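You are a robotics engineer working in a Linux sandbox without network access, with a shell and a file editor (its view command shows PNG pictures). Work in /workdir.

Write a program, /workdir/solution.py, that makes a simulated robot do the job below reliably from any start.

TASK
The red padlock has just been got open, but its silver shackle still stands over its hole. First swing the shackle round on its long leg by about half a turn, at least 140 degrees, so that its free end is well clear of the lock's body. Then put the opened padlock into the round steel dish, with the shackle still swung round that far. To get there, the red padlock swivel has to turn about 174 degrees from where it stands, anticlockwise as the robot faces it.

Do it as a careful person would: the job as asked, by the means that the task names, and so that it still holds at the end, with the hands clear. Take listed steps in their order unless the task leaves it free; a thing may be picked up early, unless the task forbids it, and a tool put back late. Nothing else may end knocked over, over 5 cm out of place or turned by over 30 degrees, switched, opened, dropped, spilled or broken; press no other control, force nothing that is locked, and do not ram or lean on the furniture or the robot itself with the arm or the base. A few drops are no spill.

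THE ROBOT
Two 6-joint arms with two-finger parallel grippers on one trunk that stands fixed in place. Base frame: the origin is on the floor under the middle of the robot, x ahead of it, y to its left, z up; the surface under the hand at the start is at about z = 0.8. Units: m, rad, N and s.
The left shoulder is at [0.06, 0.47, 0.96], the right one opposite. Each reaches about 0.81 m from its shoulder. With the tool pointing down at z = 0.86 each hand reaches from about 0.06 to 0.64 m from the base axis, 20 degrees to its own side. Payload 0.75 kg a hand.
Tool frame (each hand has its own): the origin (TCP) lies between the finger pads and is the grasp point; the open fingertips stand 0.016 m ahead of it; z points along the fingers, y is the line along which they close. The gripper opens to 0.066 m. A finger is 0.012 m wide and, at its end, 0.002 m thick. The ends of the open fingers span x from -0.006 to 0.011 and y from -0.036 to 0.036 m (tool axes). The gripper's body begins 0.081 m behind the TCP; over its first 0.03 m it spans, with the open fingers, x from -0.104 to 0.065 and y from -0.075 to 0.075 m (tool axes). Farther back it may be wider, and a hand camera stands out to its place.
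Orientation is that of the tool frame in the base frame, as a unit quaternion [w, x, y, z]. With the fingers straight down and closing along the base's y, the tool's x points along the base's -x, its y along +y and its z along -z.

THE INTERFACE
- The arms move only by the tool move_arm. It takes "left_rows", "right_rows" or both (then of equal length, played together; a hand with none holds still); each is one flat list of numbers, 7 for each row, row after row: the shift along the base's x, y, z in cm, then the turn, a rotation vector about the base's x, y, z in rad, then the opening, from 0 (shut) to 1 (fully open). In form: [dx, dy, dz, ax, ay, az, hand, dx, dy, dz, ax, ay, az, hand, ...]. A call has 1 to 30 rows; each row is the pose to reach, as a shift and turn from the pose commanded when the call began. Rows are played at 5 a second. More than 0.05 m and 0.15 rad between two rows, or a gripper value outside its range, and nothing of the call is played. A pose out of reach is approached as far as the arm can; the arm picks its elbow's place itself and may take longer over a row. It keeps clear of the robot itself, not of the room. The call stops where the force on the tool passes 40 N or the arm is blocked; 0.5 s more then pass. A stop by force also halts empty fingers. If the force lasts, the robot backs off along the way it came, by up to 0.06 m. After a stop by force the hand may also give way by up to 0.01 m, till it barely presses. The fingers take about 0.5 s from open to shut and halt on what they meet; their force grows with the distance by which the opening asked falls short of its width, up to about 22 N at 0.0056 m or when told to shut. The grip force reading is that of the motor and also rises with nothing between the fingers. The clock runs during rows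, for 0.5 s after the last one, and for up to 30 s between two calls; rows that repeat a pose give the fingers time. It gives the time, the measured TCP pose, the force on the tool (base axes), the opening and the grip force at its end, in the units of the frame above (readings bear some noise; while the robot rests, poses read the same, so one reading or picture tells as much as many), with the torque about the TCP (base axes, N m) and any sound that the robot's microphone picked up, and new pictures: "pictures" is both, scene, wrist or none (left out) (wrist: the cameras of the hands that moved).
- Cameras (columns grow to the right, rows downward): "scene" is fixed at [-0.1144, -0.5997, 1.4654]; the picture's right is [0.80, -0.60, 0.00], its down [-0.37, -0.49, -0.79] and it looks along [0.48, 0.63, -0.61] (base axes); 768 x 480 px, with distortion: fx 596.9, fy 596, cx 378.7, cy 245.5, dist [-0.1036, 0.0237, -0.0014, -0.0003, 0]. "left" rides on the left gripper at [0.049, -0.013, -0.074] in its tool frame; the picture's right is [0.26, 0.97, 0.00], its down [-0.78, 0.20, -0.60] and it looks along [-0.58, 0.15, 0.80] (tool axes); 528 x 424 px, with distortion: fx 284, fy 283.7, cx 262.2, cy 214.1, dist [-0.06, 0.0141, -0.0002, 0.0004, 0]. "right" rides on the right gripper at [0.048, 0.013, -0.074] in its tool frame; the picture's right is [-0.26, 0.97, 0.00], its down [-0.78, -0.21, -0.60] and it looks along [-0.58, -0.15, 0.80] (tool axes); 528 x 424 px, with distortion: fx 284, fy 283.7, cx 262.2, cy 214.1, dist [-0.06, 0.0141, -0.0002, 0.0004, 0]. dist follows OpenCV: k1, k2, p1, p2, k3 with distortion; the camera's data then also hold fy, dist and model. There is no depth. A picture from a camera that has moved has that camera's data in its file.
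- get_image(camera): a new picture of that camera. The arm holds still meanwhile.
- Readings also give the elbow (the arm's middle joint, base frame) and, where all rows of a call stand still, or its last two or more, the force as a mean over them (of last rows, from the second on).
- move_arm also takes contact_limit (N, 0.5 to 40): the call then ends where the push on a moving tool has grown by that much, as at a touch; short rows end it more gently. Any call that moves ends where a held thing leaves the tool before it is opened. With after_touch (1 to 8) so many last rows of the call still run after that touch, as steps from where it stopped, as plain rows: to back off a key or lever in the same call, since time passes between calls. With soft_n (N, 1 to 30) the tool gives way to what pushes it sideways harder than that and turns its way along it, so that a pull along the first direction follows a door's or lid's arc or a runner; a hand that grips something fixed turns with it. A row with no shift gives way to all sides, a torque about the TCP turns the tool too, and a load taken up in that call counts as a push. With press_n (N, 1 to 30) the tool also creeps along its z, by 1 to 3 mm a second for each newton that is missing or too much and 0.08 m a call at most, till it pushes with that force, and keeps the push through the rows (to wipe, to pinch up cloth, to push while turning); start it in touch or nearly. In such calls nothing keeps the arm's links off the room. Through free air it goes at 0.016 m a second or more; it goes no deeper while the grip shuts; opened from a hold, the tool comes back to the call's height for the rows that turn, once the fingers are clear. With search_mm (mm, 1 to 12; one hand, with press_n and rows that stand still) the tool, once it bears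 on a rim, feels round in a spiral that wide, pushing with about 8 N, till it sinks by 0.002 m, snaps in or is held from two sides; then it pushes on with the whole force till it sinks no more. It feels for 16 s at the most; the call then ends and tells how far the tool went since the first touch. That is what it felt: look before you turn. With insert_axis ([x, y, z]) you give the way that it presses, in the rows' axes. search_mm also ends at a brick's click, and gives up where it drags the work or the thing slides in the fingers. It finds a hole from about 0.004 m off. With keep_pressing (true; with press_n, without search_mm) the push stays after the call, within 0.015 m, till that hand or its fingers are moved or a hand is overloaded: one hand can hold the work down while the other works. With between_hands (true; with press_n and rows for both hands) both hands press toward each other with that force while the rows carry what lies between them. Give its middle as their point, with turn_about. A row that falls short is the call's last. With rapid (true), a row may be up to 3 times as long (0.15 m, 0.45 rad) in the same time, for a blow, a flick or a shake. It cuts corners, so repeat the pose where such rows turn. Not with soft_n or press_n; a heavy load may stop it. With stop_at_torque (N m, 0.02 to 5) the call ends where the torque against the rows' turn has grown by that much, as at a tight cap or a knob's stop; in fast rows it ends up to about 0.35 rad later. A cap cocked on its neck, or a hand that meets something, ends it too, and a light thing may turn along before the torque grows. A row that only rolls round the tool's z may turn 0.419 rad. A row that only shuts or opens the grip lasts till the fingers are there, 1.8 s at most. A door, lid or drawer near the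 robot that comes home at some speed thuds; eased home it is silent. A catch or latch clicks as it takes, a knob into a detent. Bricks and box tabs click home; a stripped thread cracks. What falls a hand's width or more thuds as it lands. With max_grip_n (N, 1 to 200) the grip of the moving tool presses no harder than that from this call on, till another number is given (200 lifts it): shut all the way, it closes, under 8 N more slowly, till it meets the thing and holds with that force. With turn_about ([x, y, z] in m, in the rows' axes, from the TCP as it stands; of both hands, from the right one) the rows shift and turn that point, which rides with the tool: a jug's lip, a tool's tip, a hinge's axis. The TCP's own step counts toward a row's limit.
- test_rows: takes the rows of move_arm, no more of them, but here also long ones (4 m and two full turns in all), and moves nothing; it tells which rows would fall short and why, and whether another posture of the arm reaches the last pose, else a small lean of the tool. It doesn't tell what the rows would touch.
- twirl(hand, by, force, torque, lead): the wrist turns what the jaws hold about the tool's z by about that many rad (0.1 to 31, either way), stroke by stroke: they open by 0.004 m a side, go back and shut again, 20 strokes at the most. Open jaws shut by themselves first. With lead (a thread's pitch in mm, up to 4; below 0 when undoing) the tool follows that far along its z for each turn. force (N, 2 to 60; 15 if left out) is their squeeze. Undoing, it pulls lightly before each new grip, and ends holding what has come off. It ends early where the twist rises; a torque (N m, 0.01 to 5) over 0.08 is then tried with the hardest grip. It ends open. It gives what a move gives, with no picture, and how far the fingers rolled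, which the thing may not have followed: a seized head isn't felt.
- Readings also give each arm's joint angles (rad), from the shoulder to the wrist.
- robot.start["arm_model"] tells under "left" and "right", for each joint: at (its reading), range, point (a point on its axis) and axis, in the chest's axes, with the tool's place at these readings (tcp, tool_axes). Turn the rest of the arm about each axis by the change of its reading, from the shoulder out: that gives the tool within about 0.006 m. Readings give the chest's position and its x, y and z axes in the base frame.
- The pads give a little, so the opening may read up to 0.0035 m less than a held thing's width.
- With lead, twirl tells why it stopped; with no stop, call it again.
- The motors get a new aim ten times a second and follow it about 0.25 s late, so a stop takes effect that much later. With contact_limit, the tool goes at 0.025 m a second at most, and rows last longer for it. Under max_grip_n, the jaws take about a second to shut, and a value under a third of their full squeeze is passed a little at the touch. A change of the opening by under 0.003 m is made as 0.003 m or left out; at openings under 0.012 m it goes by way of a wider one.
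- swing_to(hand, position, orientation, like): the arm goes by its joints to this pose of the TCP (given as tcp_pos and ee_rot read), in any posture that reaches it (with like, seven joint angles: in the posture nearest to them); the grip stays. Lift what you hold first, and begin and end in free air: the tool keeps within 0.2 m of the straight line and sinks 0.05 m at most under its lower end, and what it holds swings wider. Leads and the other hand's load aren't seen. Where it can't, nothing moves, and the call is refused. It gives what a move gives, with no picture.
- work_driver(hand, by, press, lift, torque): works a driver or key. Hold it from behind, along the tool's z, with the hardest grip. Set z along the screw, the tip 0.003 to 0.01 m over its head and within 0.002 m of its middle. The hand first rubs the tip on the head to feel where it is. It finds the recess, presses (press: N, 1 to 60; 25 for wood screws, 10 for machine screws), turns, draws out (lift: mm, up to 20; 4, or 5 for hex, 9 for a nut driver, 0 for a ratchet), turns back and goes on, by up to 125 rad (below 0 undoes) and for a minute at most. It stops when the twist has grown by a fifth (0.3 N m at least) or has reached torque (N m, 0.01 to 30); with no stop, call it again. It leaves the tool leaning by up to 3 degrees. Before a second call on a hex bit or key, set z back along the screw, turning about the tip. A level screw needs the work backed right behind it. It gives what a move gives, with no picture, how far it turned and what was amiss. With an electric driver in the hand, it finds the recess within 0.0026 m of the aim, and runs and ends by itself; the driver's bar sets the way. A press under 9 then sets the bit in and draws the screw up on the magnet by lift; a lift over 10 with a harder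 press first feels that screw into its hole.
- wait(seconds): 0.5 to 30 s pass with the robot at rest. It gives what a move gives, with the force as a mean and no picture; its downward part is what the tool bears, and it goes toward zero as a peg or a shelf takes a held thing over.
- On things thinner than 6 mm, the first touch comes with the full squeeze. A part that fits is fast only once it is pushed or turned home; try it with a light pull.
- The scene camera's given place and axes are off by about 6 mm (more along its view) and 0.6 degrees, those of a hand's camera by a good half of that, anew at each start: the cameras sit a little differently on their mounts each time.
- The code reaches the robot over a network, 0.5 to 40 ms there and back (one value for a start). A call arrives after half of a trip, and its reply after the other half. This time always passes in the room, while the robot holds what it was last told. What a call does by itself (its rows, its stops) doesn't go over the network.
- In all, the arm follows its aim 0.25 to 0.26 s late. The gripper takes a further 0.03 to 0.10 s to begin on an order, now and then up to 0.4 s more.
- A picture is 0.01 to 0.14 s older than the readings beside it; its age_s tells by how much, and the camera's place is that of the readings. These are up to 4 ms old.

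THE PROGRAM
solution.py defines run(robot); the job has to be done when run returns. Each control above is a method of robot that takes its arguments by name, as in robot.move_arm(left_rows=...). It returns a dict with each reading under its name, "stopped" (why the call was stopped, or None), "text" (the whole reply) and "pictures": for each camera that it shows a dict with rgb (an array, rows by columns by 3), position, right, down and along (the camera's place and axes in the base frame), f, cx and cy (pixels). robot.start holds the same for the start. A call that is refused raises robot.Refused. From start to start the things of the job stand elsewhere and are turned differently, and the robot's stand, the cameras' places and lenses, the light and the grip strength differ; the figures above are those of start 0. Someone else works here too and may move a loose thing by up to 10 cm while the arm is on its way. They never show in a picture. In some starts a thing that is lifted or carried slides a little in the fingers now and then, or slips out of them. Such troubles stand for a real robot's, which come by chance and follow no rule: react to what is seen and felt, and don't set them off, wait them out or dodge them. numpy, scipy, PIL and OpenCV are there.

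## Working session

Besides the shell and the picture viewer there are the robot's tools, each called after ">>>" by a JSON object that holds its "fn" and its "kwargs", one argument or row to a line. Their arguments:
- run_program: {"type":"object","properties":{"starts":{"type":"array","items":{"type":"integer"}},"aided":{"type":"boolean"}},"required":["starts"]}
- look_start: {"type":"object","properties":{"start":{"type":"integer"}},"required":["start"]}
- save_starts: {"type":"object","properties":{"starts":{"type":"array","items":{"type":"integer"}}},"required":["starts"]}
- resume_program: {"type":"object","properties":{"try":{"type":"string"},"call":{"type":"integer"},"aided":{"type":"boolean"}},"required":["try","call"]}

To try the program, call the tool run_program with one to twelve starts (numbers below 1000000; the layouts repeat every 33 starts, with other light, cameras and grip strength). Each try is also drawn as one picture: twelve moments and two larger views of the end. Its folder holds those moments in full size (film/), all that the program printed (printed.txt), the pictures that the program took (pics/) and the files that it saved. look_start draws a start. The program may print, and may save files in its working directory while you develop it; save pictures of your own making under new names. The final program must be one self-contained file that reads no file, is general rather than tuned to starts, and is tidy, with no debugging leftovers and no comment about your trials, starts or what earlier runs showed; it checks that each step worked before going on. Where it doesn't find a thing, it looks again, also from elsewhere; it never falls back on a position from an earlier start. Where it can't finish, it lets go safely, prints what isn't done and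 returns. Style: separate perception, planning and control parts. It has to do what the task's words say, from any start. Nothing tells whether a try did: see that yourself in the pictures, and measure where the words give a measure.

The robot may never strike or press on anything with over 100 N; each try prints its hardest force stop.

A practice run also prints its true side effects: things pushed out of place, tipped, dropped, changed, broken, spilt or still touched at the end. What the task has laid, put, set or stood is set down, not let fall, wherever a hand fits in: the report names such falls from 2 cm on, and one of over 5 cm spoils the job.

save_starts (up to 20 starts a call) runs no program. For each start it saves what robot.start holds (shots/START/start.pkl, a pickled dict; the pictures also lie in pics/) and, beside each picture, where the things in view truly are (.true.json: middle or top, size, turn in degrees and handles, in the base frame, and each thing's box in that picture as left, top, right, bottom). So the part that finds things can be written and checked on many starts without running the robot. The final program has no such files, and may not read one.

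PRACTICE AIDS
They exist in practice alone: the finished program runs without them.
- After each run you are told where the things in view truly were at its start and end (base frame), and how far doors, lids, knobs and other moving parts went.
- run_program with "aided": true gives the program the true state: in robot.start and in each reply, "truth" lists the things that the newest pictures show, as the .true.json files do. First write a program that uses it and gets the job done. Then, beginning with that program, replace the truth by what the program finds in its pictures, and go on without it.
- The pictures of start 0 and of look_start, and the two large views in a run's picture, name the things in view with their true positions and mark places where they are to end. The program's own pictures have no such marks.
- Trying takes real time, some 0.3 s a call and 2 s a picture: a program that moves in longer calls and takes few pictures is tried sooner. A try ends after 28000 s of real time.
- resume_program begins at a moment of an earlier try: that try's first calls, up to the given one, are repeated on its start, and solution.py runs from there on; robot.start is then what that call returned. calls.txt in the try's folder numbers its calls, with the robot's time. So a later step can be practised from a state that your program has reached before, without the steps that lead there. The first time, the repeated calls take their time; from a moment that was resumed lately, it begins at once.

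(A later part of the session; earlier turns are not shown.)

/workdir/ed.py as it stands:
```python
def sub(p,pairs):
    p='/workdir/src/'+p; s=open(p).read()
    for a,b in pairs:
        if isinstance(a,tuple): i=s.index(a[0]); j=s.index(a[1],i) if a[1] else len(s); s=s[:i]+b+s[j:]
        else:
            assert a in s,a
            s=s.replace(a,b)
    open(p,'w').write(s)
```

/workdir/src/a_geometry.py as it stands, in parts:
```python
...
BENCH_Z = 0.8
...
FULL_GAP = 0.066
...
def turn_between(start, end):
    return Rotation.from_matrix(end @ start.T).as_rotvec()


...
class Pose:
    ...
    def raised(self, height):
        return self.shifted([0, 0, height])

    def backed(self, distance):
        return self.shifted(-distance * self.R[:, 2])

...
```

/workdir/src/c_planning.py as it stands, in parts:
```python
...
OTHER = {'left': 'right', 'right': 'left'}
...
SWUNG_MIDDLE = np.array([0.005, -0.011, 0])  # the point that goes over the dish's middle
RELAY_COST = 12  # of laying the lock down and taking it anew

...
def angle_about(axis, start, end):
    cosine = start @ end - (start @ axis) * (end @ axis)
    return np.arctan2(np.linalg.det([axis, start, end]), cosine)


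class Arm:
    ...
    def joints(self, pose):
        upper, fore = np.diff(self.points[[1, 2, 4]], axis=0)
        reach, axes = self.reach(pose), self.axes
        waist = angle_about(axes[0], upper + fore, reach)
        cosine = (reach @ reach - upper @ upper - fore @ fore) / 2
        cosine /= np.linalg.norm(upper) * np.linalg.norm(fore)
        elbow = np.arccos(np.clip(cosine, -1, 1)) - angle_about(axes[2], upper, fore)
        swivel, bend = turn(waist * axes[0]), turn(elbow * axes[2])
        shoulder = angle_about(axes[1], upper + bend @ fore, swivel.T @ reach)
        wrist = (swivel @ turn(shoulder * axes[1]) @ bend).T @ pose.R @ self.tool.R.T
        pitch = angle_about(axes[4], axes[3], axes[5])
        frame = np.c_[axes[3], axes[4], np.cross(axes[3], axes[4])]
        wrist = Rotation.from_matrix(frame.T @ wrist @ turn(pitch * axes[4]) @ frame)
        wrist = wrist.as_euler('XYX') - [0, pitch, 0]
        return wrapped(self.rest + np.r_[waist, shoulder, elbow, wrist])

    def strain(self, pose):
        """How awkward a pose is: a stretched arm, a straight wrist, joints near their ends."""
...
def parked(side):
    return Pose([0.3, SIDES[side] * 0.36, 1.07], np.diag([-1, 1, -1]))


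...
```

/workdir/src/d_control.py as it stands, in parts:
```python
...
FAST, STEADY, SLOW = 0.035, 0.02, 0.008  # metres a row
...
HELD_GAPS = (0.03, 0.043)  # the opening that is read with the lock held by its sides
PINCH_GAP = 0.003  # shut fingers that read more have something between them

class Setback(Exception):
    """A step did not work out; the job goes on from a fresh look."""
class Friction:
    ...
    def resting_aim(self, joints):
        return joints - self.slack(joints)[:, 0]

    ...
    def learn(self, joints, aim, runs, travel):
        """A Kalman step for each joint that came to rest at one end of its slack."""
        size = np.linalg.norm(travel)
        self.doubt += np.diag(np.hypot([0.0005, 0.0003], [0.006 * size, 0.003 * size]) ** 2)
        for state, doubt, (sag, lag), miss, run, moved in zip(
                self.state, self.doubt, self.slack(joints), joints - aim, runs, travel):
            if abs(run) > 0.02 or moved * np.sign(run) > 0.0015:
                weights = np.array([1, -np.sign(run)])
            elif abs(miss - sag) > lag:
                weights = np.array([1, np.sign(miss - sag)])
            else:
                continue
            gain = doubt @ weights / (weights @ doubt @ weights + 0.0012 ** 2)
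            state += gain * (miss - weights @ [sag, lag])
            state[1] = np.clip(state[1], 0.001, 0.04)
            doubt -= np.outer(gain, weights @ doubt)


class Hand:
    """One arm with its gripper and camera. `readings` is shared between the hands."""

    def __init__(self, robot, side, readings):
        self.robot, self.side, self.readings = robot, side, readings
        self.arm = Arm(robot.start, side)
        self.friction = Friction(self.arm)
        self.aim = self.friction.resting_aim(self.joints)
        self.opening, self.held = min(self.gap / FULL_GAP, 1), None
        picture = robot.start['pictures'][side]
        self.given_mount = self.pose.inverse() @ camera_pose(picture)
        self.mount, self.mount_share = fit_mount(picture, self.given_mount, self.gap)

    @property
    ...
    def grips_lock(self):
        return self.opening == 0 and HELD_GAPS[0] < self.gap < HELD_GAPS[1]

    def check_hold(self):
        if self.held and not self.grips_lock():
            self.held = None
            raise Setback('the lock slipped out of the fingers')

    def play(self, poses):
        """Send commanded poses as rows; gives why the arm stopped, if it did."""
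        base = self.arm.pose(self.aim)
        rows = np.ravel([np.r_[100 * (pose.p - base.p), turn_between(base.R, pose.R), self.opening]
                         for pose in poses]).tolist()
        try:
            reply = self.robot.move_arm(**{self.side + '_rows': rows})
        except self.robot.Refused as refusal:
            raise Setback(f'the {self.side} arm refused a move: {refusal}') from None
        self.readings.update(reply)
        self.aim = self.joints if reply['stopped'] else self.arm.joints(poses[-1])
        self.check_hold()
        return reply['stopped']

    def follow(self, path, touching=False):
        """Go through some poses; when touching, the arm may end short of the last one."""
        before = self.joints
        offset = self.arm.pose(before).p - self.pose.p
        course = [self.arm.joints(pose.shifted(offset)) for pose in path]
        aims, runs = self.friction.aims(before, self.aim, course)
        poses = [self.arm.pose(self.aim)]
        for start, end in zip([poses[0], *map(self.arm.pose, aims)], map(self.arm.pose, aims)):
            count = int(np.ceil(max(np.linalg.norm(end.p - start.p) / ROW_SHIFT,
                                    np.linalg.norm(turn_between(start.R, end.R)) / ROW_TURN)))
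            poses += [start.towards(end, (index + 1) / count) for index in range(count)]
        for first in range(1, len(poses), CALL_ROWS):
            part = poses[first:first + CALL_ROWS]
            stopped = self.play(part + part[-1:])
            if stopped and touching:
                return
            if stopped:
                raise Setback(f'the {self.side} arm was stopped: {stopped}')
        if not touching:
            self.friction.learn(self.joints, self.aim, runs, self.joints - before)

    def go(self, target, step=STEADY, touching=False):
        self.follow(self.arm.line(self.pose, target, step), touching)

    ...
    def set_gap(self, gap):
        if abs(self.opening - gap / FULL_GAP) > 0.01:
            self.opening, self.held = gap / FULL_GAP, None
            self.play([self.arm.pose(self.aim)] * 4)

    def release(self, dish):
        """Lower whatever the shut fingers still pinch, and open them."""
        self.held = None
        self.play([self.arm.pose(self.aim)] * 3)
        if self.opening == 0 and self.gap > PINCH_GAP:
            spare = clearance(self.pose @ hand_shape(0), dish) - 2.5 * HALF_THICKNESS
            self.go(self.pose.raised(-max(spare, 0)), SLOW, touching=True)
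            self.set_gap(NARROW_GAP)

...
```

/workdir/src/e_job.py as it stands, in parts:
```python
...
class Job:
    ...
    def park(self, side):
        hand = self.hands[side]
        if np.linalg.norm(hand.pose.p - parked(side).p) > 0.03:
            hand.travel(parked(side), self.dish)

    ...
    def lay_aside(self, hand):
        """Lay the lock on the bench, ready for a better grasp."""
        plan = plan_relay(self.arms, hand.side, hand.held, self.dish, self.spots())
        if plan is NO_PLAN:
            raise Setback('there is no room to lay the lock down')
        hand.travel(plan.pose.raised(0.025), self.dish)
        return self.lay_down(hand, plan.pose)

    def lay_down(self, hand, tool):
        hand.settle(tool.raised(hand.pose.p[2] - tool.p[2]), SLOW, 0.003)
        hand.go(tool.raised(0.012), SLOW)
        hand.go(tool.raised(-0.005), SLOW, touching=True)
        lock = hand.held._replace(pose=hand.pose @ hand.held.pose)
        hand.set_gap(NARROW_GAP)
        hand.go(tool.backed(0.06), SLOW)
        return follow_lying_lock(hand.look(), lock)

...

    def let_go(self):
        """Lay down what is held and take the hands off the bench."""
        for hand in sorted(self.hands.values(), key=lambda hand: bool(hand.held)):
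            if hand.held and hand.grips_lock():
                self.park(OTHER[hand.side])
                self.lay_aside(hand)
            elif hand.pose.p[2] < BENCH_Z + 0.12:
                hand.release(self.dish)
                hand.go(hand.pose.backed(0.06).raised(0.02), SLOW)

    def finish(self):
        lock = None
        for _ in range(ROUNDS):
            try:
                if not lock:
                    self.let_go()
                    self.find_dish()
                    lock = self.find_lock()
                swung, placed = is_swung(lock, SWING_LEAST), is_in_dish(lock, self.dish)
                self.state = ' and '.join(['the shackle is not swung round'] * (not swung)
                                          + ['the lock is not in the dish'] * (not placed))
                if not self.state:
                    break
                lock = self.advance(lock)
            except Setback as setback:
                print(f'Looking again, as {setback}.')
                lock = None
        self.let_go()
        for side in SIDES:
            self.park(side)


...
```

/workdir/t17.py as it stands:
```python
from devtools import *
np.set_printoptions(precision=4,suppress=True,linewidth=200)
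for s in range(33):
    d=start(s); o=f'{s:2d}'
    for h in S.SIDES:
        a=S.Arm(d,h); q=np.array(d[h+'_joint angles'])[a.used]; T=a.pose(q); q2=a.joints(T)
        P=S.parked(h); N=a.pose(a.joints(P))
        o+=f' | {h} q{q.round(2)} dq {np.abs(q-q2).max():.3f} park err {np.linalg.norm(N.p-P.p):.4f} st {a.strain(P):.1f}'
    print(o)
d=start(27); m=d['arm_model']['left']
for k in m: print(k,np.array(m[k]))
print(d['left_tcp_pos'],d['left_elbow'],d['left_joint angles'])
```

>>> {"fn": "run_program", "kwargs": {
  "starts": [27]
}}

```text
start 27: the program ran to its end; ended at 10 s after 4 calls; force stops 0; side effects: none; picture: runs/016_start27/film.png
truly, at the start (base frame, m): red padlock middle [0.389, 0.0, 0.808], turned -90.0 degrees; steel parts dish middle [0.345, -0.317, 0.821], turned 105.0 degrees; red padlock shackle middle [0.354, 0.001, 0.807], slid to 0.008 (shut 0.0, open 0.008); red padlock key middle [0.407, 0.0, 0.808], turned -90.0 degrees; blue padlock shackle middle [0.582, 0.029, 0.809], slid to 0.0001 (shut 0.0, open 0.009); blue padlock middle [0.612, 0.042, 0.809], turned -65.0 degrees; twenty-two millimetre spanner middle [0.488, -0.239, 0.804], turned -88.0 degrees; blue padlock key middle [0.631, 0.05, 0.809], turned -65.0 degrees; twenty-four millimetre spanner middle [0.496, -0.515, 0.805], turned 91.0 degrees; small padlock shackle middle [0.646, -0.332, 0.844], slid to 0.0001 (shut 0.0, open 0.008); small padlock middle [0.646, -0.332, 0.816], turned 145.0 degrees
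truly, at the end (base frame, m): red padlock middle [0.389, 0.0, 0.808], turned -90.0 degrees; steel parts dish middle [0.345, -0.317, 0.821], turned 105.0 degrees; twenty-two millimetre spanner middle [0.488, -0.239, 0.804], turned -88.0 degrees; twenty-four millimetre spanner middle [0.496, -0.515, 0.805], turned 91.0 degrees; small padlock shackle middle [0.646, -0.332, 0.844], slid to 0.0001 (shut 0.0, open 0.008); small padlock middle [0.646, -0.332, 0.816], turned 145.0 degrees; vice jaw middle [0.57, 0.42, 0.87], slid to -0.0 (shut 0.0, open 0.08); red padlock shackle middle [0.354, 0.001, 0.807], slid to 0.008 (shut 0.0, open 0.008); red padlock key middle [0.407, 0.0, 0.808], turned -90.0 degrees; vice screw bar middle [0.57, 0.495, 0.846], turned to -0.0 degrees (shut 0.0, open 200.0)
truly, parts that move: red padlock shackle slides from 0 (shut) to 8 (open) mm: 8 at the start, 8 to 8 on the way, 8 at the end; blue padlock shackle slides from 0 (shut) to 9 (open) mm: 0.1 at the start, 0.1 to 0.1 on the way, 0.1 at the end; small padlock shackle slides from 0 (shut) to 8 (open) mm: 0.1 at the start, 0.1 to 0.1 on the way, 0.1 at the end; vice jaw slides from 0 (shut) to 80 (open) mm: -0 at the start, -0 to -0 on the way, -0 at the end; vice screw bar turns from 0 (shut) to 200 (open) degrees: -0 at the start, -0 to -0 on the way, -0 at the end; hasp turns from 0 (shut) to 175 (open) degrees: 0 at the start, 0 to 0 on the way, 0 at the end; green padlock shackle slides from 0 (shut) to 8 (open) mm: 0.1 at the start, 0.1 to 0.1 on the way, 0.1 at the end
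99, 0.0, 0.017, 0.007, 2.218, 0.665] / left_elbow: [0.2751, 0.3029, 1.1] / left hand out of reach, approached as far as the arm can: row 1 (row 1: joint 3, 5 at its end (1 is at the shoulder); [0.66, 0.899, 0.0, 0.017, 0.007, 2.218, 0.665] ['chest axes', 'chest position', 'left hand out of reach, approached as far as the arm can', "left joints allow a turn about the tool's z of", 'left_ee_rot', 'left_elbow', 'left_finger_gap', 'left_ft_force', 'left_gripper_force', 'left_joint angles', 'left_moment', 'left_tcp_pos', 'pictures', 'right_ee_rot', 'right_elbow', 'right_finger_gap', 'right_ft_force', 'right_gripper_force', 'right_joint angles', 'right_moment', 'right_tcp_pos', 'stopped', 'stops so far', 't', 'text']
[ 0.43  -0.314  0.     1.865  0.     1.591  0.429] t: 7.8
left_tcp_pos: [0.299, 0.3601, 1.0597]
left_ee_rot: [-0.019, 0.001, 1.0, 0.008]
left_ft_force: [5.8, -3.3, -0.4]
left_moment: [0.2, 0.43, 0.04]
left_finger_gap: 0.0659
left_gripper_force: 0.0
left_joint angles: [0.431, -0.29, 0.0, 1.876, 0.002, 1.595, 0.428]
left_elbow: [0.0339, 0.4821, 1.2649]
right_tcp_pos: [0.3397, -0.3033, 1.1019]
right_ee_rot: [-0.003, 0.0, 1.0, -0.003]
right_ft_force: [0.0, 0.9, 0.7]
right_moment: [-0.05, 0.06, 0.0]
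right_finger_gap: 0.0659
right_gripper_force: 0.0
right_joint angles: [0.538, -0.098, 0.0, 1.545, -0.002, 1.705, 0.538]
right_elbow: [0.086, -0.455, 1.2639]
chest position: [-0.0, -0.0, 0.9601]
chest axes: [[1.0, 0.0, 0.0], [0.0, 1.0, 0.0], [0.0, 0.0, 1.0]]
stops so far: 1
REPLY None | t: 9.5 / left_tcp_pos: [0.1527, 0.4277, 0.9211] / left_ee_rot: [-0.097, 0.002, 0.994, 0.045] / left_ft_force: [9.8, -5.1, 3.5] / left_moment: [0.07, 0.35, 0.01] / left_finger_gap: 0.0659 / left_gripper_force: 0.1 / left_joint angles: [0.431, -0.635, 0.0, 2.62, -0.002, 1.372, 0.426] / left_elbow: [-0.0579, 0.5241, 1.2372] / left hand out of reach, approached as far as the arm can: row 6 (row 6: the arm would meet the robot's body; shor [0.431, -0.635, 0.0, 2.62, -0.002, 1.372, 0.426] ['chest axes', 'chest position', 'left hand out of reach, approached as far as the arm can', "left joints allow a turn about the tool's z of", 'left_ee_rot', 'left_elbow', 'left_finger_gap', 'left_ft_force', 'left_gripper_force', 'left_joint angles', 'left_moment', 'left_tcp_pos', 'pictures', 'right_ee_rot', 'right_elbow', 'right_finger_gap', 'right_ft_force', 'right_gripper_force', 'right_joint angles', 'right_moment', 'right_tcp_pos', 'stopped', 'stops so far', 't', 'text']
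[0.1527 0.4277 0.9211]
```

```bash
cd /workdir && head -c 2600 runs/016_start27/printed.txt; echo; echo; grep -n "F\[" runs/015_start29/trace.txt | cut -c1-200; cat runs/015_start29/calls.txt | head -3; ls runs/015_start29
```

```text
REPLY stopped in row 14 (left hand): the arm was blocked; the commanded pose is now the measured one | t: 4.3 / left_tcp_pos: [0.4632, 0.1559, 1.0826] / left_ee_rot: [0.002, -0.001, 1.0, -0.003] / left_ft_force: [-12.5, 9.5, -10.5] / left_moment: [0.25, 0.39, -0.01] / left_finger_gap: 0.0659 / left_gripper_force: 0.0 / left_joint angles: [0.66, 0.899, 0.0, 0.017, 0.007, 2.218, 0.665] / left_elbow: [0.2751, 0.3029, 1.1] / right_tcp_pos: [0.3397, -0.3033, 1.1019] / right_ee_rot: [-0.003, 0.0, 1.0, -0.003] / right_ft_force: [-0.3, -1.5, 0.5] /  [0.66, 0.899, 0.0, 0.017, 0.007, 2.218, 0.665] ['chest axes', 'chest position', "left joints allow a turn about the tool's z of", 'left_ee_rot', 'left_elbow', 'left_finger_gap', 'left_ft_force', 'left_gripper_force', 'left_joint angles', 'left_moment', 'left_tcp_pos', 'pictures', 'right_ee_rot', 'right_elbow', 'right_finger_gap', 'right_ft_force', 'right_gripper_force', 'right_joint angles', 'right_moment', 'right_tcp_pos', 'stopped', 'stopped in row 14 (left hand)', 'stops so far', 't', 'text']
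the left arm was stopped: stopped in row 14 (left hand): the arm was blocked; the commanded pose is now the measured one
REPLY None | t: 5.0 / left_tcp_pos: [0.4632, 0.1559, 1.0825] / left_ee_rot: [0.001, -0.001, 1.0, -0.003] / left_ft_force: [-11.7, 8.2, -9.4] / left_moment: [0.26, 0.33, -0.03] / left_finger_gap: 0.0659 / left_gripper_force: 0.1 / left_joint angles: [0.66, 0.899, 0.0, 0.017, 0.007, 2.218, 0.665] / left_elbow: [0.2751, 0.3029, 1.1] / left hand out of reach, approached as far as the arm can: row 1 (row 1: joint 3, 5 at its end (1 is at the shoulder); [0.66, 0.899, 0.0, 0.017, 0.007, 2.218, 0.665] ['chest axes', 'chest position', 'left hand out of reach, approached as far as the arm can', "left joints allow a turn about the tool's z of", 'left_ee_rot', 'left_elbow', 'left_finger_gap', 'left_ft_force', 'left_gripper_force', 'left_joint angles', 'left_moment', 'left_tcp_pos', 'pictures', 'right_ee_rot', 'right_elbow', 'right_finger_gap', 'right_ft_force', 'right_gripper_force', 'right_joint angles', 'right_moment', 'right_tcp_pos', 'stopped', 'stops so far', 't', 'text']
[ 0.43  -0.314  0.     1.865  0.     1.591  0.429] t: 7.8
left_tcp_pos: [0.299, 0.3601, 1.0597]
left_ee_rot: [-0.019, 0.001, 1.0, 0.008]
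left_ft_force: [5.8, -3.3, -0.4]
left_moment: [0.2, 0.43, 0.04]
left_finger_gap: 0.0659
left_gripper_force: 0.0
left_joint angles: [0.431, -0.29, 0.0, 1.876, 0.002, 1.595, 0.428]
left_elbow: [0.0339, 0.4821, 1.2649]
right_tcp_pos: [0.3397, -0.3033, 1.1019]
right_ee_rot: [-0.003, 0.0, 1.0, -0.003]
right_ft_force:

4:4 park/travel right n7 p[ 300. -362. 1070.] err[ 0.  -2.2 -0.5][-0.3  0.1  0. ] F[9. 5. 7.] gap 0.0659 
5:7 find_lock/travel left n7 p[384.  -2. 908.] err[-0.2 -0.1 -4.4][0.3 0.2 0.1] F[ 2. -4.  7.] gap 0.0659 
8:10 pick/travel left n5 p[429.  15. 905.] err[-0.8  1.1  0.7][-0.2 -0.  -0.2] F[-19.  26.  -5.] gap 0.0659 
10:11 advance/pick left n3 p[437.   8. 859.] err[ 3.3 -3.3  0. ][-0.4 -0.5 -0. ] F[-18.  27.  -0.] gap 0.0659 
12:12 advance/pick left n2 p[436.  11. 830.] err[-0.2  1.2 -6.2][0.4 0.6 0.1] F[ 18. -27.  -4.] gap 0.0659 
14:15 pick/settle left n7 p[442.  10. 834.] err[-1.6  1.6 -0.1][0.8 0.2 0.1] F[-21.  28.  -1.] gap 0.0659 
15:16 pick/settle left n1 p[443.   8. 834.] err[-0.1 -0.1 -0.4][ 0. -0.  0.] F[  8. -13.  -4.] gap 0.0659 
16:17 advance/pick left n3 p[445.  10. 817.] err[-2.6  0.6  3.9][0.2 0.3 0.4] F[-21.  26.  12.] gap 0.0659 
18:20 pick/lift left n3 p[449.  10. 838.] err[0.7 0.4 1.2][ 0.2  0.  -0.1] F[ -3.   3. -10.] gap 0.0371 
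21:27 swing/travel left n18 p[370.   7. 857.] err[-0.7  0.9 -1.5][-0.1  0.1 -0. ] F[ 16. -18.  -5.] gap 0.0371 
23:33 line_up/travel right n18 p[356. -95. 934.] err[ 0.2  2.2 -1.2][-0.   0.  -0.2] F[-1. -4.  4.] gap 0.0 
24:34 swing/line_up right n2 p[355. -67. 908.] err[-1.1 -0.7 -1.1][ 0.   0.  -0.3] F[-8. -8.  3.] gap 0.0 
26:35 swing/line_up right n2 p[367. -57. 921.] err[ 0.1 -1.  -0.7][-0.3  0.1 -0.2] F[-11.  -8.   0.] gap 0.0 
28:37 line_up/settle right n2 p[372. -62. 892.] err[-0.5 -1.7 -2.3][-0.2  0.1  0.1] F[1. 1. 5.] gap 0.0 
29:38 line_up/settle right n1 p[374. -61. 894.] err[ 1.5 -1.   0.4][-0.  -0.1  0.1] F[-1.  1. -9.] gap 0.0 
30:39 line_up/settle right n5 p[374. -35. 870.] err[ 1.6 -0.3 -1.7][-0.   0.2  0.3] F[ -8. -12.   4.] gap 0.0 
32:41 push/settle right n3 p[376. -53. 884.] err[-0.8  1.5  1.2][0.3 0.1 0.4] F[10. 10. -7.] gap 0.0 
33:44 swing/push right n9 p[390. -47. 891.] err[-0.  -0.6 -1. ][-0.1  0.2 -0.3] F[-11.  -8.   3.] gap 0.0 
34:46 swing/push right n9 p[390. -35. 908.] err[-0.9 -0.1  3. ][ 0.1 -0.1 -0.1] F[ 0.  0. -7.] gap 0.0 
35:49 swing/push right n9 p[378. -26. 917.] err[-0.   0.8  1.7][ 0.1 -0.   0.1] F[11.  7. -4.] gap 0.0 
36:51 swing/push right n8 p[366. -27. 916.] err[ 2.8 -0.9 -0.4][-0.1 -0.  -0.3] F[15. 11. -4.] gap 0.0 
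37:53 swing/push right n8 p[348. -31. 909.] err[-1.4  1.  -0.6][-0.   0.1  0.1] F[12. 10. -5.] gap 0.0 
38:56 swing/push right n7 p[352. -68. 943.] err[-1.9 -0.6 -2.7][-0.3  0.4  0.1] F[ 4.  6. -6.] gap 0.0 
40:61 park/travel right n17 p[ 301. -362. 1072.] err[ 0.7 -1.7  1.8][ 0.1 -0.3 -0.2] F[ 1.  2. -7.] gap 0.0 
44:68 lay_aside/travel left n14 p[324.   1. 842.] err[ 0.   1.4 -1. ][0.1 0.  0.3] F[ 1. -1.  4.] gap 0.0371 
45:68 lay_down/settle left n1 p[323.   1. 840.] err[-0.7  0.7 -2.2][ 0.4 -0.1  0. ] F[-7. 19.  1.] gap 0.0371 
46:70 lay_aside/lay_down left n2 p[323.  -0. 830.] err[-1.3 -0.2 -0.7][0.1 0.  0.3] F[ 2. -5.  4.] gap 0.0371 
47:71 lay_aside/lay_down left n3 p[326.  -0. 819.] err[ 1.6 -0.3  5.5][-0.1 -0.7 -0.3] F[-0. -1. 13.] gap 0.0371 
48:75 lay_aside/lay_down left n8 p[306.   0. 879.] err[-0.5 -1.1  3.1][-0.4 -0.2 -0.3] F[ 0.  3. -9.] gap 0.0499 
51:78 park/travel left n14 p[ 300.  362. 1070.] err[-0.2  1.7 -0.1][ 0.2 -0.5  0.3] F[  0.  -1. -10.] gap 0.0499 
52:83 pick/travel right n14 p[301.   3. 903.] err[-4.4  0.4 -0.3][ 0.2  0.2 -0.3] F[ -6. -17.  -1.] gap 0.0643 
54:85 advance/pick right n3 p[305. -14. 858.] err[-0.7  1.  -1.4][ 0.1  0.1 -0.1] F[0. 3. 5.] gap 0.0643 
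56:86 advance/pick right n2 p[310. -15. 836.] err[-2.1 -1.1 -2.2][-0.3  0.1  0.4] F[-1. -4.  4.] gap 0.0643 
58:88 pick/settle right n2 p[316. -12. 836.] err[ 0.8  1.5 -0. ][ 0.3 -0.1  0.2] F[ -8. -16.   1.] gap 0.0643 
59:89 advance/pick right n3 p[318. -12. 818.] err[-0.5  1.7  4. ][ 0.1 -0.2  0.2] F[-5. -5. 11.] gap 0.0637 
61:92 pick/lift right n3 p[320. -11. 837.] err[ 1.3 -0.6 -0.9][-0.4  0.1 -0.2] F[ -0.   0. -11.] gap 0.0371 
65:106 lay_in_dish/travel right n50 p[ 314. -316.  876.] err[ 1.5 -0.7 -0.8][-0.3 -0.2  0.3] F[0. 1. 5.] gap 0.0371 
68:108 lay_down/settle right n2 p[ 310. -313.  874.] err[ 0.6 -1.  -2. ][ 0.  -0.3 -0.2] F[-9. -6. -2.] gap 0.0371 
69:110 lay_in_dish/lay_down right n4 p[ 310. -312.  845.] err[ 1.2  0.6 -0.7][ 0.  -0.2 -0.2] F[3. 0. 6.] gap 0.0371 
70:111 lay_in_dish/lay_down right n3 p[ 310. -312.  835.] err[1.4 0.6 6.6][ 0.4 -0.4  0.1] F[ 3. -1. 26.] gap 0.0371 
71:114 lay_in_dish/lay_down right n8 p[ 330. -310.  900.] err[4.6 4.3 8.8][ 0.8 -1.  -0.1] F[-0.  2. -9.] gap 0.0506 
73:118 let_go right n10 p[ 348. -314.  980.] err[1.7 0.2 2. ][ 0.2 -0.3 -0.1] F[-0.  0. -8.] gap 0.0506 
74:123 park/travel right n22 p[ 303. -358. 1072.] err[3.4 1.5 1.6][-1.1  1.   0.2] F[9. 3. 2.] gap 0.0506 
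1 0.3 s get_image
2 2.0 s get_image
3 3.8 s move_arm
calls.txt
film
film.png
log.pkl
moves.pkl
pics
printed.txt
solution.py
trace.txt
```

```bash
cd /workdir && sed -n '10,20p;64,75p' runs/015_start29/trace.txt | cut -c1-200; tail -14 runs/015_start29/calls.txt; echo; for s in 0 26 28; do echo == $s; grep -n -B3 -A3 "Looking" runs/015_start$s/trace.txt | cut -c1-250; done; grep -h "lay_in_dish/lay_down" runs/01[345]*/trace.txt | grep " n3 " | cut -c1-150
```

```text
11 advance/pick left n3 p[437.   8. 859.] err[ 3.3 -3.3  0. ][-0.4 -0.5 -0. ] F[-18.  27.  -0.] gap 0.0659 
   [4] follow_lying_lock: p[444.6  11.1 805.7] x[-1.   -0.03 -0.08] z[-0.08 -0.04  1.  ] phi 3 b 0.69 w 0.94 (0.1s)
12 advance/pick left n2 p[436.  11. 830.] err[-0.2  1.2 -6.2][0.4 0.6 0.1] F[ 18. -27.  -4.] gap 0.0659 
   [5] follow_lying_lock: p[447.3   9.9 804.8] x[-1.   -0.05  0.03] z[ 0.04 -0.04  1.  ] phi -7 b 0.90 w 0.94 (0.1s)
15 pick/settle left n7 p[442.  10. 834.] err[-1.6  1.6 -0.1][0.8 0.2 0.1] F[-21.  28.  -1.] gap 0.0659 
16 pick/settle left n1 p[443.   8. 834.] err[-0.1 -0.1 -0.4][ 0. -0.  0.] F[  8. -13.  -4.] gap 0.0659 
17 advance/pick left n3 p[445.  10. 817.] err[-2.6  0.6  3.9][0.2 0.3 0.4] F[-21.  26.  12.] gap 0.0659 
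   [6] follow_lying_lock: p[446.8   8.3 805.3] x[-1.   -0.05  0.05] z[ 0.05 -0.06  1.  ] phi -8 b 0.80 w 0.98 (0.1s)
20 pick/lift left n3 p[449.  10. 838.] err[0.7 0.4 1.2][ 0.2  0.  -0.1] F[ -3.   3. -10.] gap 0.0371 
   [7] find_held_lock: p[ 2.   0.4 10.6] x[ 0.97 -0.02 -0.26] z[-0.26 -0.01 -0.97] phi -9 b 0.61 w 0.99 (0.5s)
   [8] plan_station: cost 0.9 None None p[370.3   6.3 858.7] x[-0.02 -0.91  0.42] z[ 0.02 -0.42 -0.91] (0.1s)
   [21] plan_placing: cost 0.0 None None p[ 312.7 -315.5  832.8] x[ 0.89 -0.37 -0.27] z[-0.25  0.09 -0.96] (0.0s)
106 lay_in_dish/travel right n50 p[ 314. -316.  876.] err[ 1.5 -0.7 -0.8][-0.3 -0.2  0.3] F[0. 1. 5.] gap 0.0371 
   [21] find_held_lock: p[ 2.4 -0.2 12. ] x[ 0.96  0.01 -0.27] z[-0.27  0.07 -0.96] phi 175 b 0.71 w 0.59 (0.5s)
   [22] find_dish: [ 0.3082 -0.3246  0.814 ] (0.6s)
108 lay_down/settle right n2 p[ 310. -313.  874.] err[ 0.6 -1.  -2. ][ 0.  -0.3 -0.2] F[-9. -6. -2.] gap 0.0371 
110 lay_in_dish/lay_down right n4 p[ 310. -312.  845.] err[ 1.2  0.6 -0.7][ 0.  -0.2 -0.2] F[3. 0. 6.] gap 0.0371 
111 lay_in_dish/lay_down right n3 p[ 310. -312.  835.] err[1.4 0.6 6.6][ 0.4 -0.4  0.1] F[ 3. -1. 26.] gap 0.0371 
114 lay_in_dish/lay_down right n8 p[ 330. -310.  900.] err[4.6 4.3 8.8][ 0.8 -1.  -0.1] F[-0.  2. -9.] gap 0.0506 
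   [23] follow_lying_lock: p[ 306.3 -309.3  823.2] x[ 0.93 -0.37 -0.04] z[ 0.01 -0.06  1.  ] phi 178 b 0.74 w 0.65 (0.1s)
118 let_go right n10 p[ 348. -314.  980.] err[1.7 0.2 2. ][ 0.2 -0.3 -0.1] F[-0.  0. -8.] gap 0.0506 
123 park/travel right n22 p[ 303. -358. 1072.] err[3.4 1.5 1.6][-1.1  1.   0.2] F[9. 3. 2.] gap 0.0506 
Done: the opened padlock lies in the dish.
62 92.2 s get_image
63 92.7 s get_image
64 101.0 s move_arm
65 106.0 s move_arm
66 106.0 s get_image
67 108.2 s move_arm
68 109.8 s move_arm
69 111.2 s move_arm
70 112.0 s move_arm
71 114.4 s move_arm
72 114.4 s get_image
73 115.7 s move_arm
74 118.4 s move_arm
75 123.4 s move_arm

== 0
27-   [10] find_held_lock: p[ 3.4  0.3 10.4] x[ 0.97 -0.01 -0.26] z[-0.26  0.   -0.97] phi -7 b 0.69 w 0.99 (0.5s)
28-   [11] plan_station: cost 0.9 None None p[370.3   7.4 858.1] x[-0.01 -0.91  0.42] z[ 0.   -0.42 -0.91] (0.1s)
29-42 swing/travel left n19 p[390.  85. 852.] err[19.2 78.  -6.3][ 23.4 -26.9 -73.9] F[-7.  8. -0.] gap 0.0 stopped in row 4 (left hand): the held thing left the tool; the commanded pose is now the measured one
30:Looking again, as the lock slipped out of the fingers.
31-46 let_go left n10 p[381.  86. 943.] err[ 0.2 -4.1 12.5][-1.4 -1.2 -0.2] F[ 0.  0. -9.] gap 0.0 
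32-   [11] find_dish: None (1.3s)
33-50 park/travel left n11 p[ 302.  356. 1079.] err[ 2.  -4.   8.6][-1.5 -0.3  0.2] F[11. -6.  5.] gap 0.0 
== 26
== 28
15-15 advance/pick left n3 p[490.  45. 818.] err[-0.1 -1.9  3.5][-0.1  0.2 -0.4] F[-19.  19.   6.] gap 0.0655 
16-   [6] follow_lying_lock: p[489.5  47.6 806.6] x[-1.    0.03  0.05] z[0.05 0.02 1.  ] phi -9 b 0.80 w 0.99 (0.1s)
17-19 pick/lift left n3 p[490.  44. 836.] err[-0.6 -0.3 -2. ][-0.   0.4  0.2] F[-14.  15.  -2.] gap 0.0 stopped in row 4 (left hand): the held thing left the tool; the commanded pose is now the measured one
18:Looking again, as the lock slipped out of the fingers.
19-22 let_go left n10 p[481.  42. 926.] err[ 3.4 -4.6 11.5][-1.3 -1.4 -0.2] F[ 1. -1. -8.] gap 0.0 
20-   [7] find_dish: [ 0.4024 -0.2074  0.814 ] (1.8s)
21-   [8] red_places: [array([0.4724, 0.0528, 0.8075])] (0.0s)
--
38-   [14] find_held_lock: p[ 3.9  0.4 10.6] x[ 0.96  0.   -0.27] z[-0.27  0.   -0.96] phi -11 b 0.71 w 1.00 (0.3s)
39-   [15] plan_station: cost 0.9 None None p[370.4   7.9 858.1] x[ 0.   -0.91  0.41] z[-0.   -0.41 -0.91] (0.1s)
40-46 swing/travel left n20 p[441.  24. 861.] err[70.8 16.5  2.5][ 14.8 -22.6 -49.3] F[-4.  5. -2.] gap 0.0 stopped in row 10 (left hand): the held thing left the tool; the commanded pose is now the measured one
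41:Looking again, as the lock slipped out of the fingers.
42-50 let_go left n10 p[436.  34. 945.] err[ 1.5 -2.7  6.1][-0.2 -0.2  0. ] F[ 0.  1. -9.] gap 0.0 
43-   [15] find_dish: [ 0.4024 -0.2074  0.814 ] (1.3s)
44-   [16] red_places: [array([0.4348, 0.0427, 0.8075])] (0.0s)
--
61-   [22] find_held_lock: p[ 7.5 -0.1 10.7] x[ 0.95  0.04 -0.3 ] z[-0.3   0.02 -0.95] phi 1 b 0.67 w 0.96 (0.4s)
62-   [23] plan_station: cost 0.8 None None p[370.  -11.1 857.1] x[-0.03  0.92  0.38] z[ 0.03  0.38 -0.92] (0.1s)
63-80 swing/travel right n28 p[422.  22. 857.] err[51.6 33.1 -0.3][ -9.  -30.9  72.6] F[-4. -5. -1.] gap 0.0 stopped in row 12 (right hand): the held thing left the tool; the commanded pose is now the measured one
64:Looking again, as the lock slipped out of the fingers.
65-84 let_go right n10 p[420.   8. 957.] err[ 5.3  4.3 23.9][ 2.5 -1.9  0. ] F[ 4.  7. -6.] gap 0.0 
66-   [23] find_dish: [ 0.4028 -0.2078  0.814 ] (1.4s)
67-   [24] red_places: [array([0.4203, 0.0256, 0.8075])] (0.0s)
104 lay_in_dish/lay_down right n3 p[ 348. -126.  836.] err[-0.   1.3  8.2][ 0.5 -0.   0.4] F[-5. -6. 18.] gap 0.0369 
106 lay_in_dish/lay_down right n3 p[ 386. -254.  831.] err[ 0.5 -0.2  3.4][ 0.2 -0.4 -0.1] F[ 4.  5. 13.] gap 0.037 
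105 lay_in_dish/lay_down right n3 p[ 319. -293.  832.] err[ 0.3 -1.2  4.5][-0.2 -0.3 -0.3] F[-1.  0. 16.] gap 0.0371 
102 lay_in_dish/lay_down right n3 p[ 338. -147.  829.] err[0.9 0.8 1.2][ 0.2  0.  -0. ] F[2. 2. 7.] gap 0.0369 
81 lay_in_dish/lay_down right n3 p[ 311. -201.  832.] err[ 0.1 -0.2  4.7][ 0.2 -0.3 -0.3] F[ 1.  0. 13.] gap 0.037 
125 lay_in_dish/lay_down right n3 p[ 358. -246.  833.] err[-1.4 -0.3  3.4][-0.  -0.1 -0.1] F[ 3.  4. 10.] gap 0.037 
130 lay_in_dish/lay_down right n3 p[ 307. -168.  833.] err[0.3 1.4 4.2][ 0.2 -0.1 -0.1] F[ 1.  2. 12.] gap 0.0372 
78 lay_in_dish/lay_down right n3 p[ 367. -358.  832.] err[0.7 0.3 1.8][ 0.3 -0.1 -0.6] F[ 1.  0. 12.] gap 0.0371 
100 lay_in_dish/lay_down right n3 p[ 352. -226.  833.] err[-0.7  0.   5.3][ 0.1 -0.2  0.2] F[ 1. -1. 17.] gap 0.037 
103 lay_in_dish/lay_down right n3 p[ 306. -114.  834.] err[0.3 0.9 6.3][ 0.5  0.  -0.3] F[ 4.  4. 16.] gap 0.0371 
196 lay_in_dish/lay_down right n3 p[ 421. -206.  834.] err[-1.1  2.1  5.2][ 0.5 -0.3  0.7] F[ 4.  1. 15.] gap 0.0372 
111 lay_in_dish/lay_down right n3 p[ 310. -312.  835.] err[1.4 0.6 6.6][ 0.4 -0.4  0.1] F[ 3. -1. 26.] gap 0.0371 
108 lay_in_dish/lay_down right n3 p[ 364. -236.  832.] err[ 0.9 -0.1  5.3][ 0.  -0.2  0.3] F[ 2. -2. 17.] gap 0.0369 
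72 lay_in_dish/lay_down right n3 p[ 393. -146.  835.] err[1.5 1.3 7.4][ 0.6 -0.4  0. ] F[-0.  0. 16.] gap 0.037 
107 lay_in_dish/lay_down right n3 p[ 387. -218.  833.] err[0.1 0.9 5.2][0.2 0.2 0.1] F[ 4.  2. 19.] gap 0.037 
```

```bash
cd /workdir && python - <<'EOF'
from ed import sub
sub('c_planning.py',[
("        elbow = np.arccos(np.clip(cosine, -1, 1)) - angle_about(axes[2], upper, fore)\n",
 "        elbow = max(np.arccos(np.clip(cosine, -1, 1)), LEAST_BEND)\n        elbow -= angle_about(axes[2], upper, fore)\n"),
("RELAY_COST = 12 ","LEAST_BEND = 0.15  # keeps the elbow from passing through its straight posture\nRELAY_COST = 12 "),
])
sub('d_control.py',[
("            state[1] = np.clip(state[1], 0.001, 0.04)\n","            state[:] = np.clip(state, [-0.05, 0.001], [0.06, 0.04])\n"),
("""    \"\"\"One arm with its gripper and camera. `readings` is shared between the hands.\"\"\"
""","""    \"\"\"One arm with its gripper and camera. `readings` is shared between the hands.

    The arm is astray when its posture doesn't lend itself to moves along straight lines.
    \"\"\"
"""),
("""        self.opening, self.held = min(self.gap / FULL_GAP, 1), None
""","""        self.astray = self.arm.strain(self.pose) == np.inf
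        self.opening, self.held = min(self.gap / FULL_GAP, 1), None
"""),
(("    def play(self, poses):","    def follow(self"),'''    def command(self, control, aim, **arguments):
        """Call a control that moves the arm to an aim; gives why it didn't get there, or None."""
        try:
            reply = control(**arguments)
        except self.robot.Refused as refusal:
            raise Setback(f'the {self.side} arm refused a move: {refusal}') from None
        self.readings.update(reply)
        stopped = reply['stopped']
        self.aim = self.joints if stopped else aim
        if 'out of reach' in reply['text'] or np.abs(self.joints - self.aim).max() > LOST_ANGLE:
            self.aim, self.astray = self.friction.resting_aim(self.joints), True
            stopped = 'it fell short'
        self.check_hold()
        return stopped

    def play(self, poses):
        """Send commanded poses as rows."""
        base = self.arm.pose(self.aim)
        rows = np.ravel([np.r_[100 * (pose.p - base.p), turn_between(base.R, pose.R), self.opening]
                         for pose in poses]).tolist()
        return self.command(self.robot.move_arm, self.arm.joints(poses[-1]),
                            **{self.side + '_rows': rows})

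    def pause(self):
        """Give the fingers time; once more if that is cut short."""
        for _ in range(2):
            if not self.play([self.arm.pose(self.aim)] * 4):
                return

    def regain_posture(self):
        """Swing by the joints to the parking pose."""
        pose, like = parked(self.side), np.zeros(len(self.arm.used))
        like[self.arm.used] = aim = self.arm.joints(pose)
        x, y, z, w = Rotation.from_matrix(pose.R).as_quat().tolist()
        stopped = self.command(self.robot.swing_to, aim, hand=self.side, position=pose.p.tolist(),
                               orientation=[w, x, y, z], like=like.tolist())
        if stopped:
            raise Setback(f'the {self.side} arm was stopped: {stopped}')
        self.astray = False

'''),
("""            self.play([self.arm.pose(self.aim)] * 4)

    def release""","""            self.pause()

    def release"""),
("        self.play([self.arm.pose(self.aim)] * 3)\n","        self.pause()\n"),
("PINCH_GAP = 0.003","LOST_ANGLE = 0.12  # a joint that ends this far from its aim has not followed it\nPINCH_GAP = 0.003"),
])
sub('e_job.py',[
("        hand.go(tool.raised(-0.005), SLOW, touching=True)\n","        hand.go(tool.raised(-0.003), SLOW, touching=True)\n"),
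(("    def let_go(self):","    def finish(self):"),'''    def let_go(self):
        """Lay down what is held, and take the hands off the bench into good postures."""
        for hand in sorted(self.hands.values(), key=lambda hand: bool(hand.held)):
            if hand.held and hand.grips_lock():
                self.park(OTHER[hand.side])
                self.lay_aside(hand)
            if hand.pose.p[2] < BENCH_Z + 0.12:
                hand.release(self.dish)
                hand.go(hand.pose.backed(0.06).raised(0.02), SLOW, touching=hand.astray)
            if hand.astray:
                hand.regain_posture()

'''),
])
EOF
cat >> src/z_dev.py <<'EOF'
_cm = Hand.command
def _command(s, control, aim, **k):
    try: return _cm(s, control, aim, **k)
    finally:
        t = s.readings.get('text', '')
        if s.readings.get('stopped') or 'out of reach' in t or 'hand' in k:
            print('   CALL', [f.name for f in _tb.extract_stack()[-5:-1]], s.readings.get('stopped'), [l for l in t.split('\n') if 'reach' in l], s.joints, aim)
Hand.command = _command
EOF
./build.sh dev; awk 'length>100 {print FILENAME": "FNR": "length}' src/[a-e]*.py; python t17.py | cut -c1-150 | sed -n '25p;28p;30p'
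```

```text
24 | left q[1.1  0.65 0.52 0.   1.98 1.09] dq 0.000 park err 0.0000 st 0.0 | right q[0.51 0.16 1.47 0.   1.52 0.51] dq 0.000 park err 0.0000 st 0.0
27 | left q[1.   0.97 0.18 0.   2.05 1.  ] dq 0.168 park err 0.0000 st 0.0 | right q[ 0.54 -0.1   1.54 -0.    1.7   0.54] dq 0.000 park err 0.0000 st 
29 | left q[0.98 0.66 0.7  0.   1.8  0.97] dq 0.000 park err 0.0001 st 0.0 | right q[ 0.86 -0.06  1.4   0.    1.8   0.85] dq 0.000 park err 0.0000 st 
```

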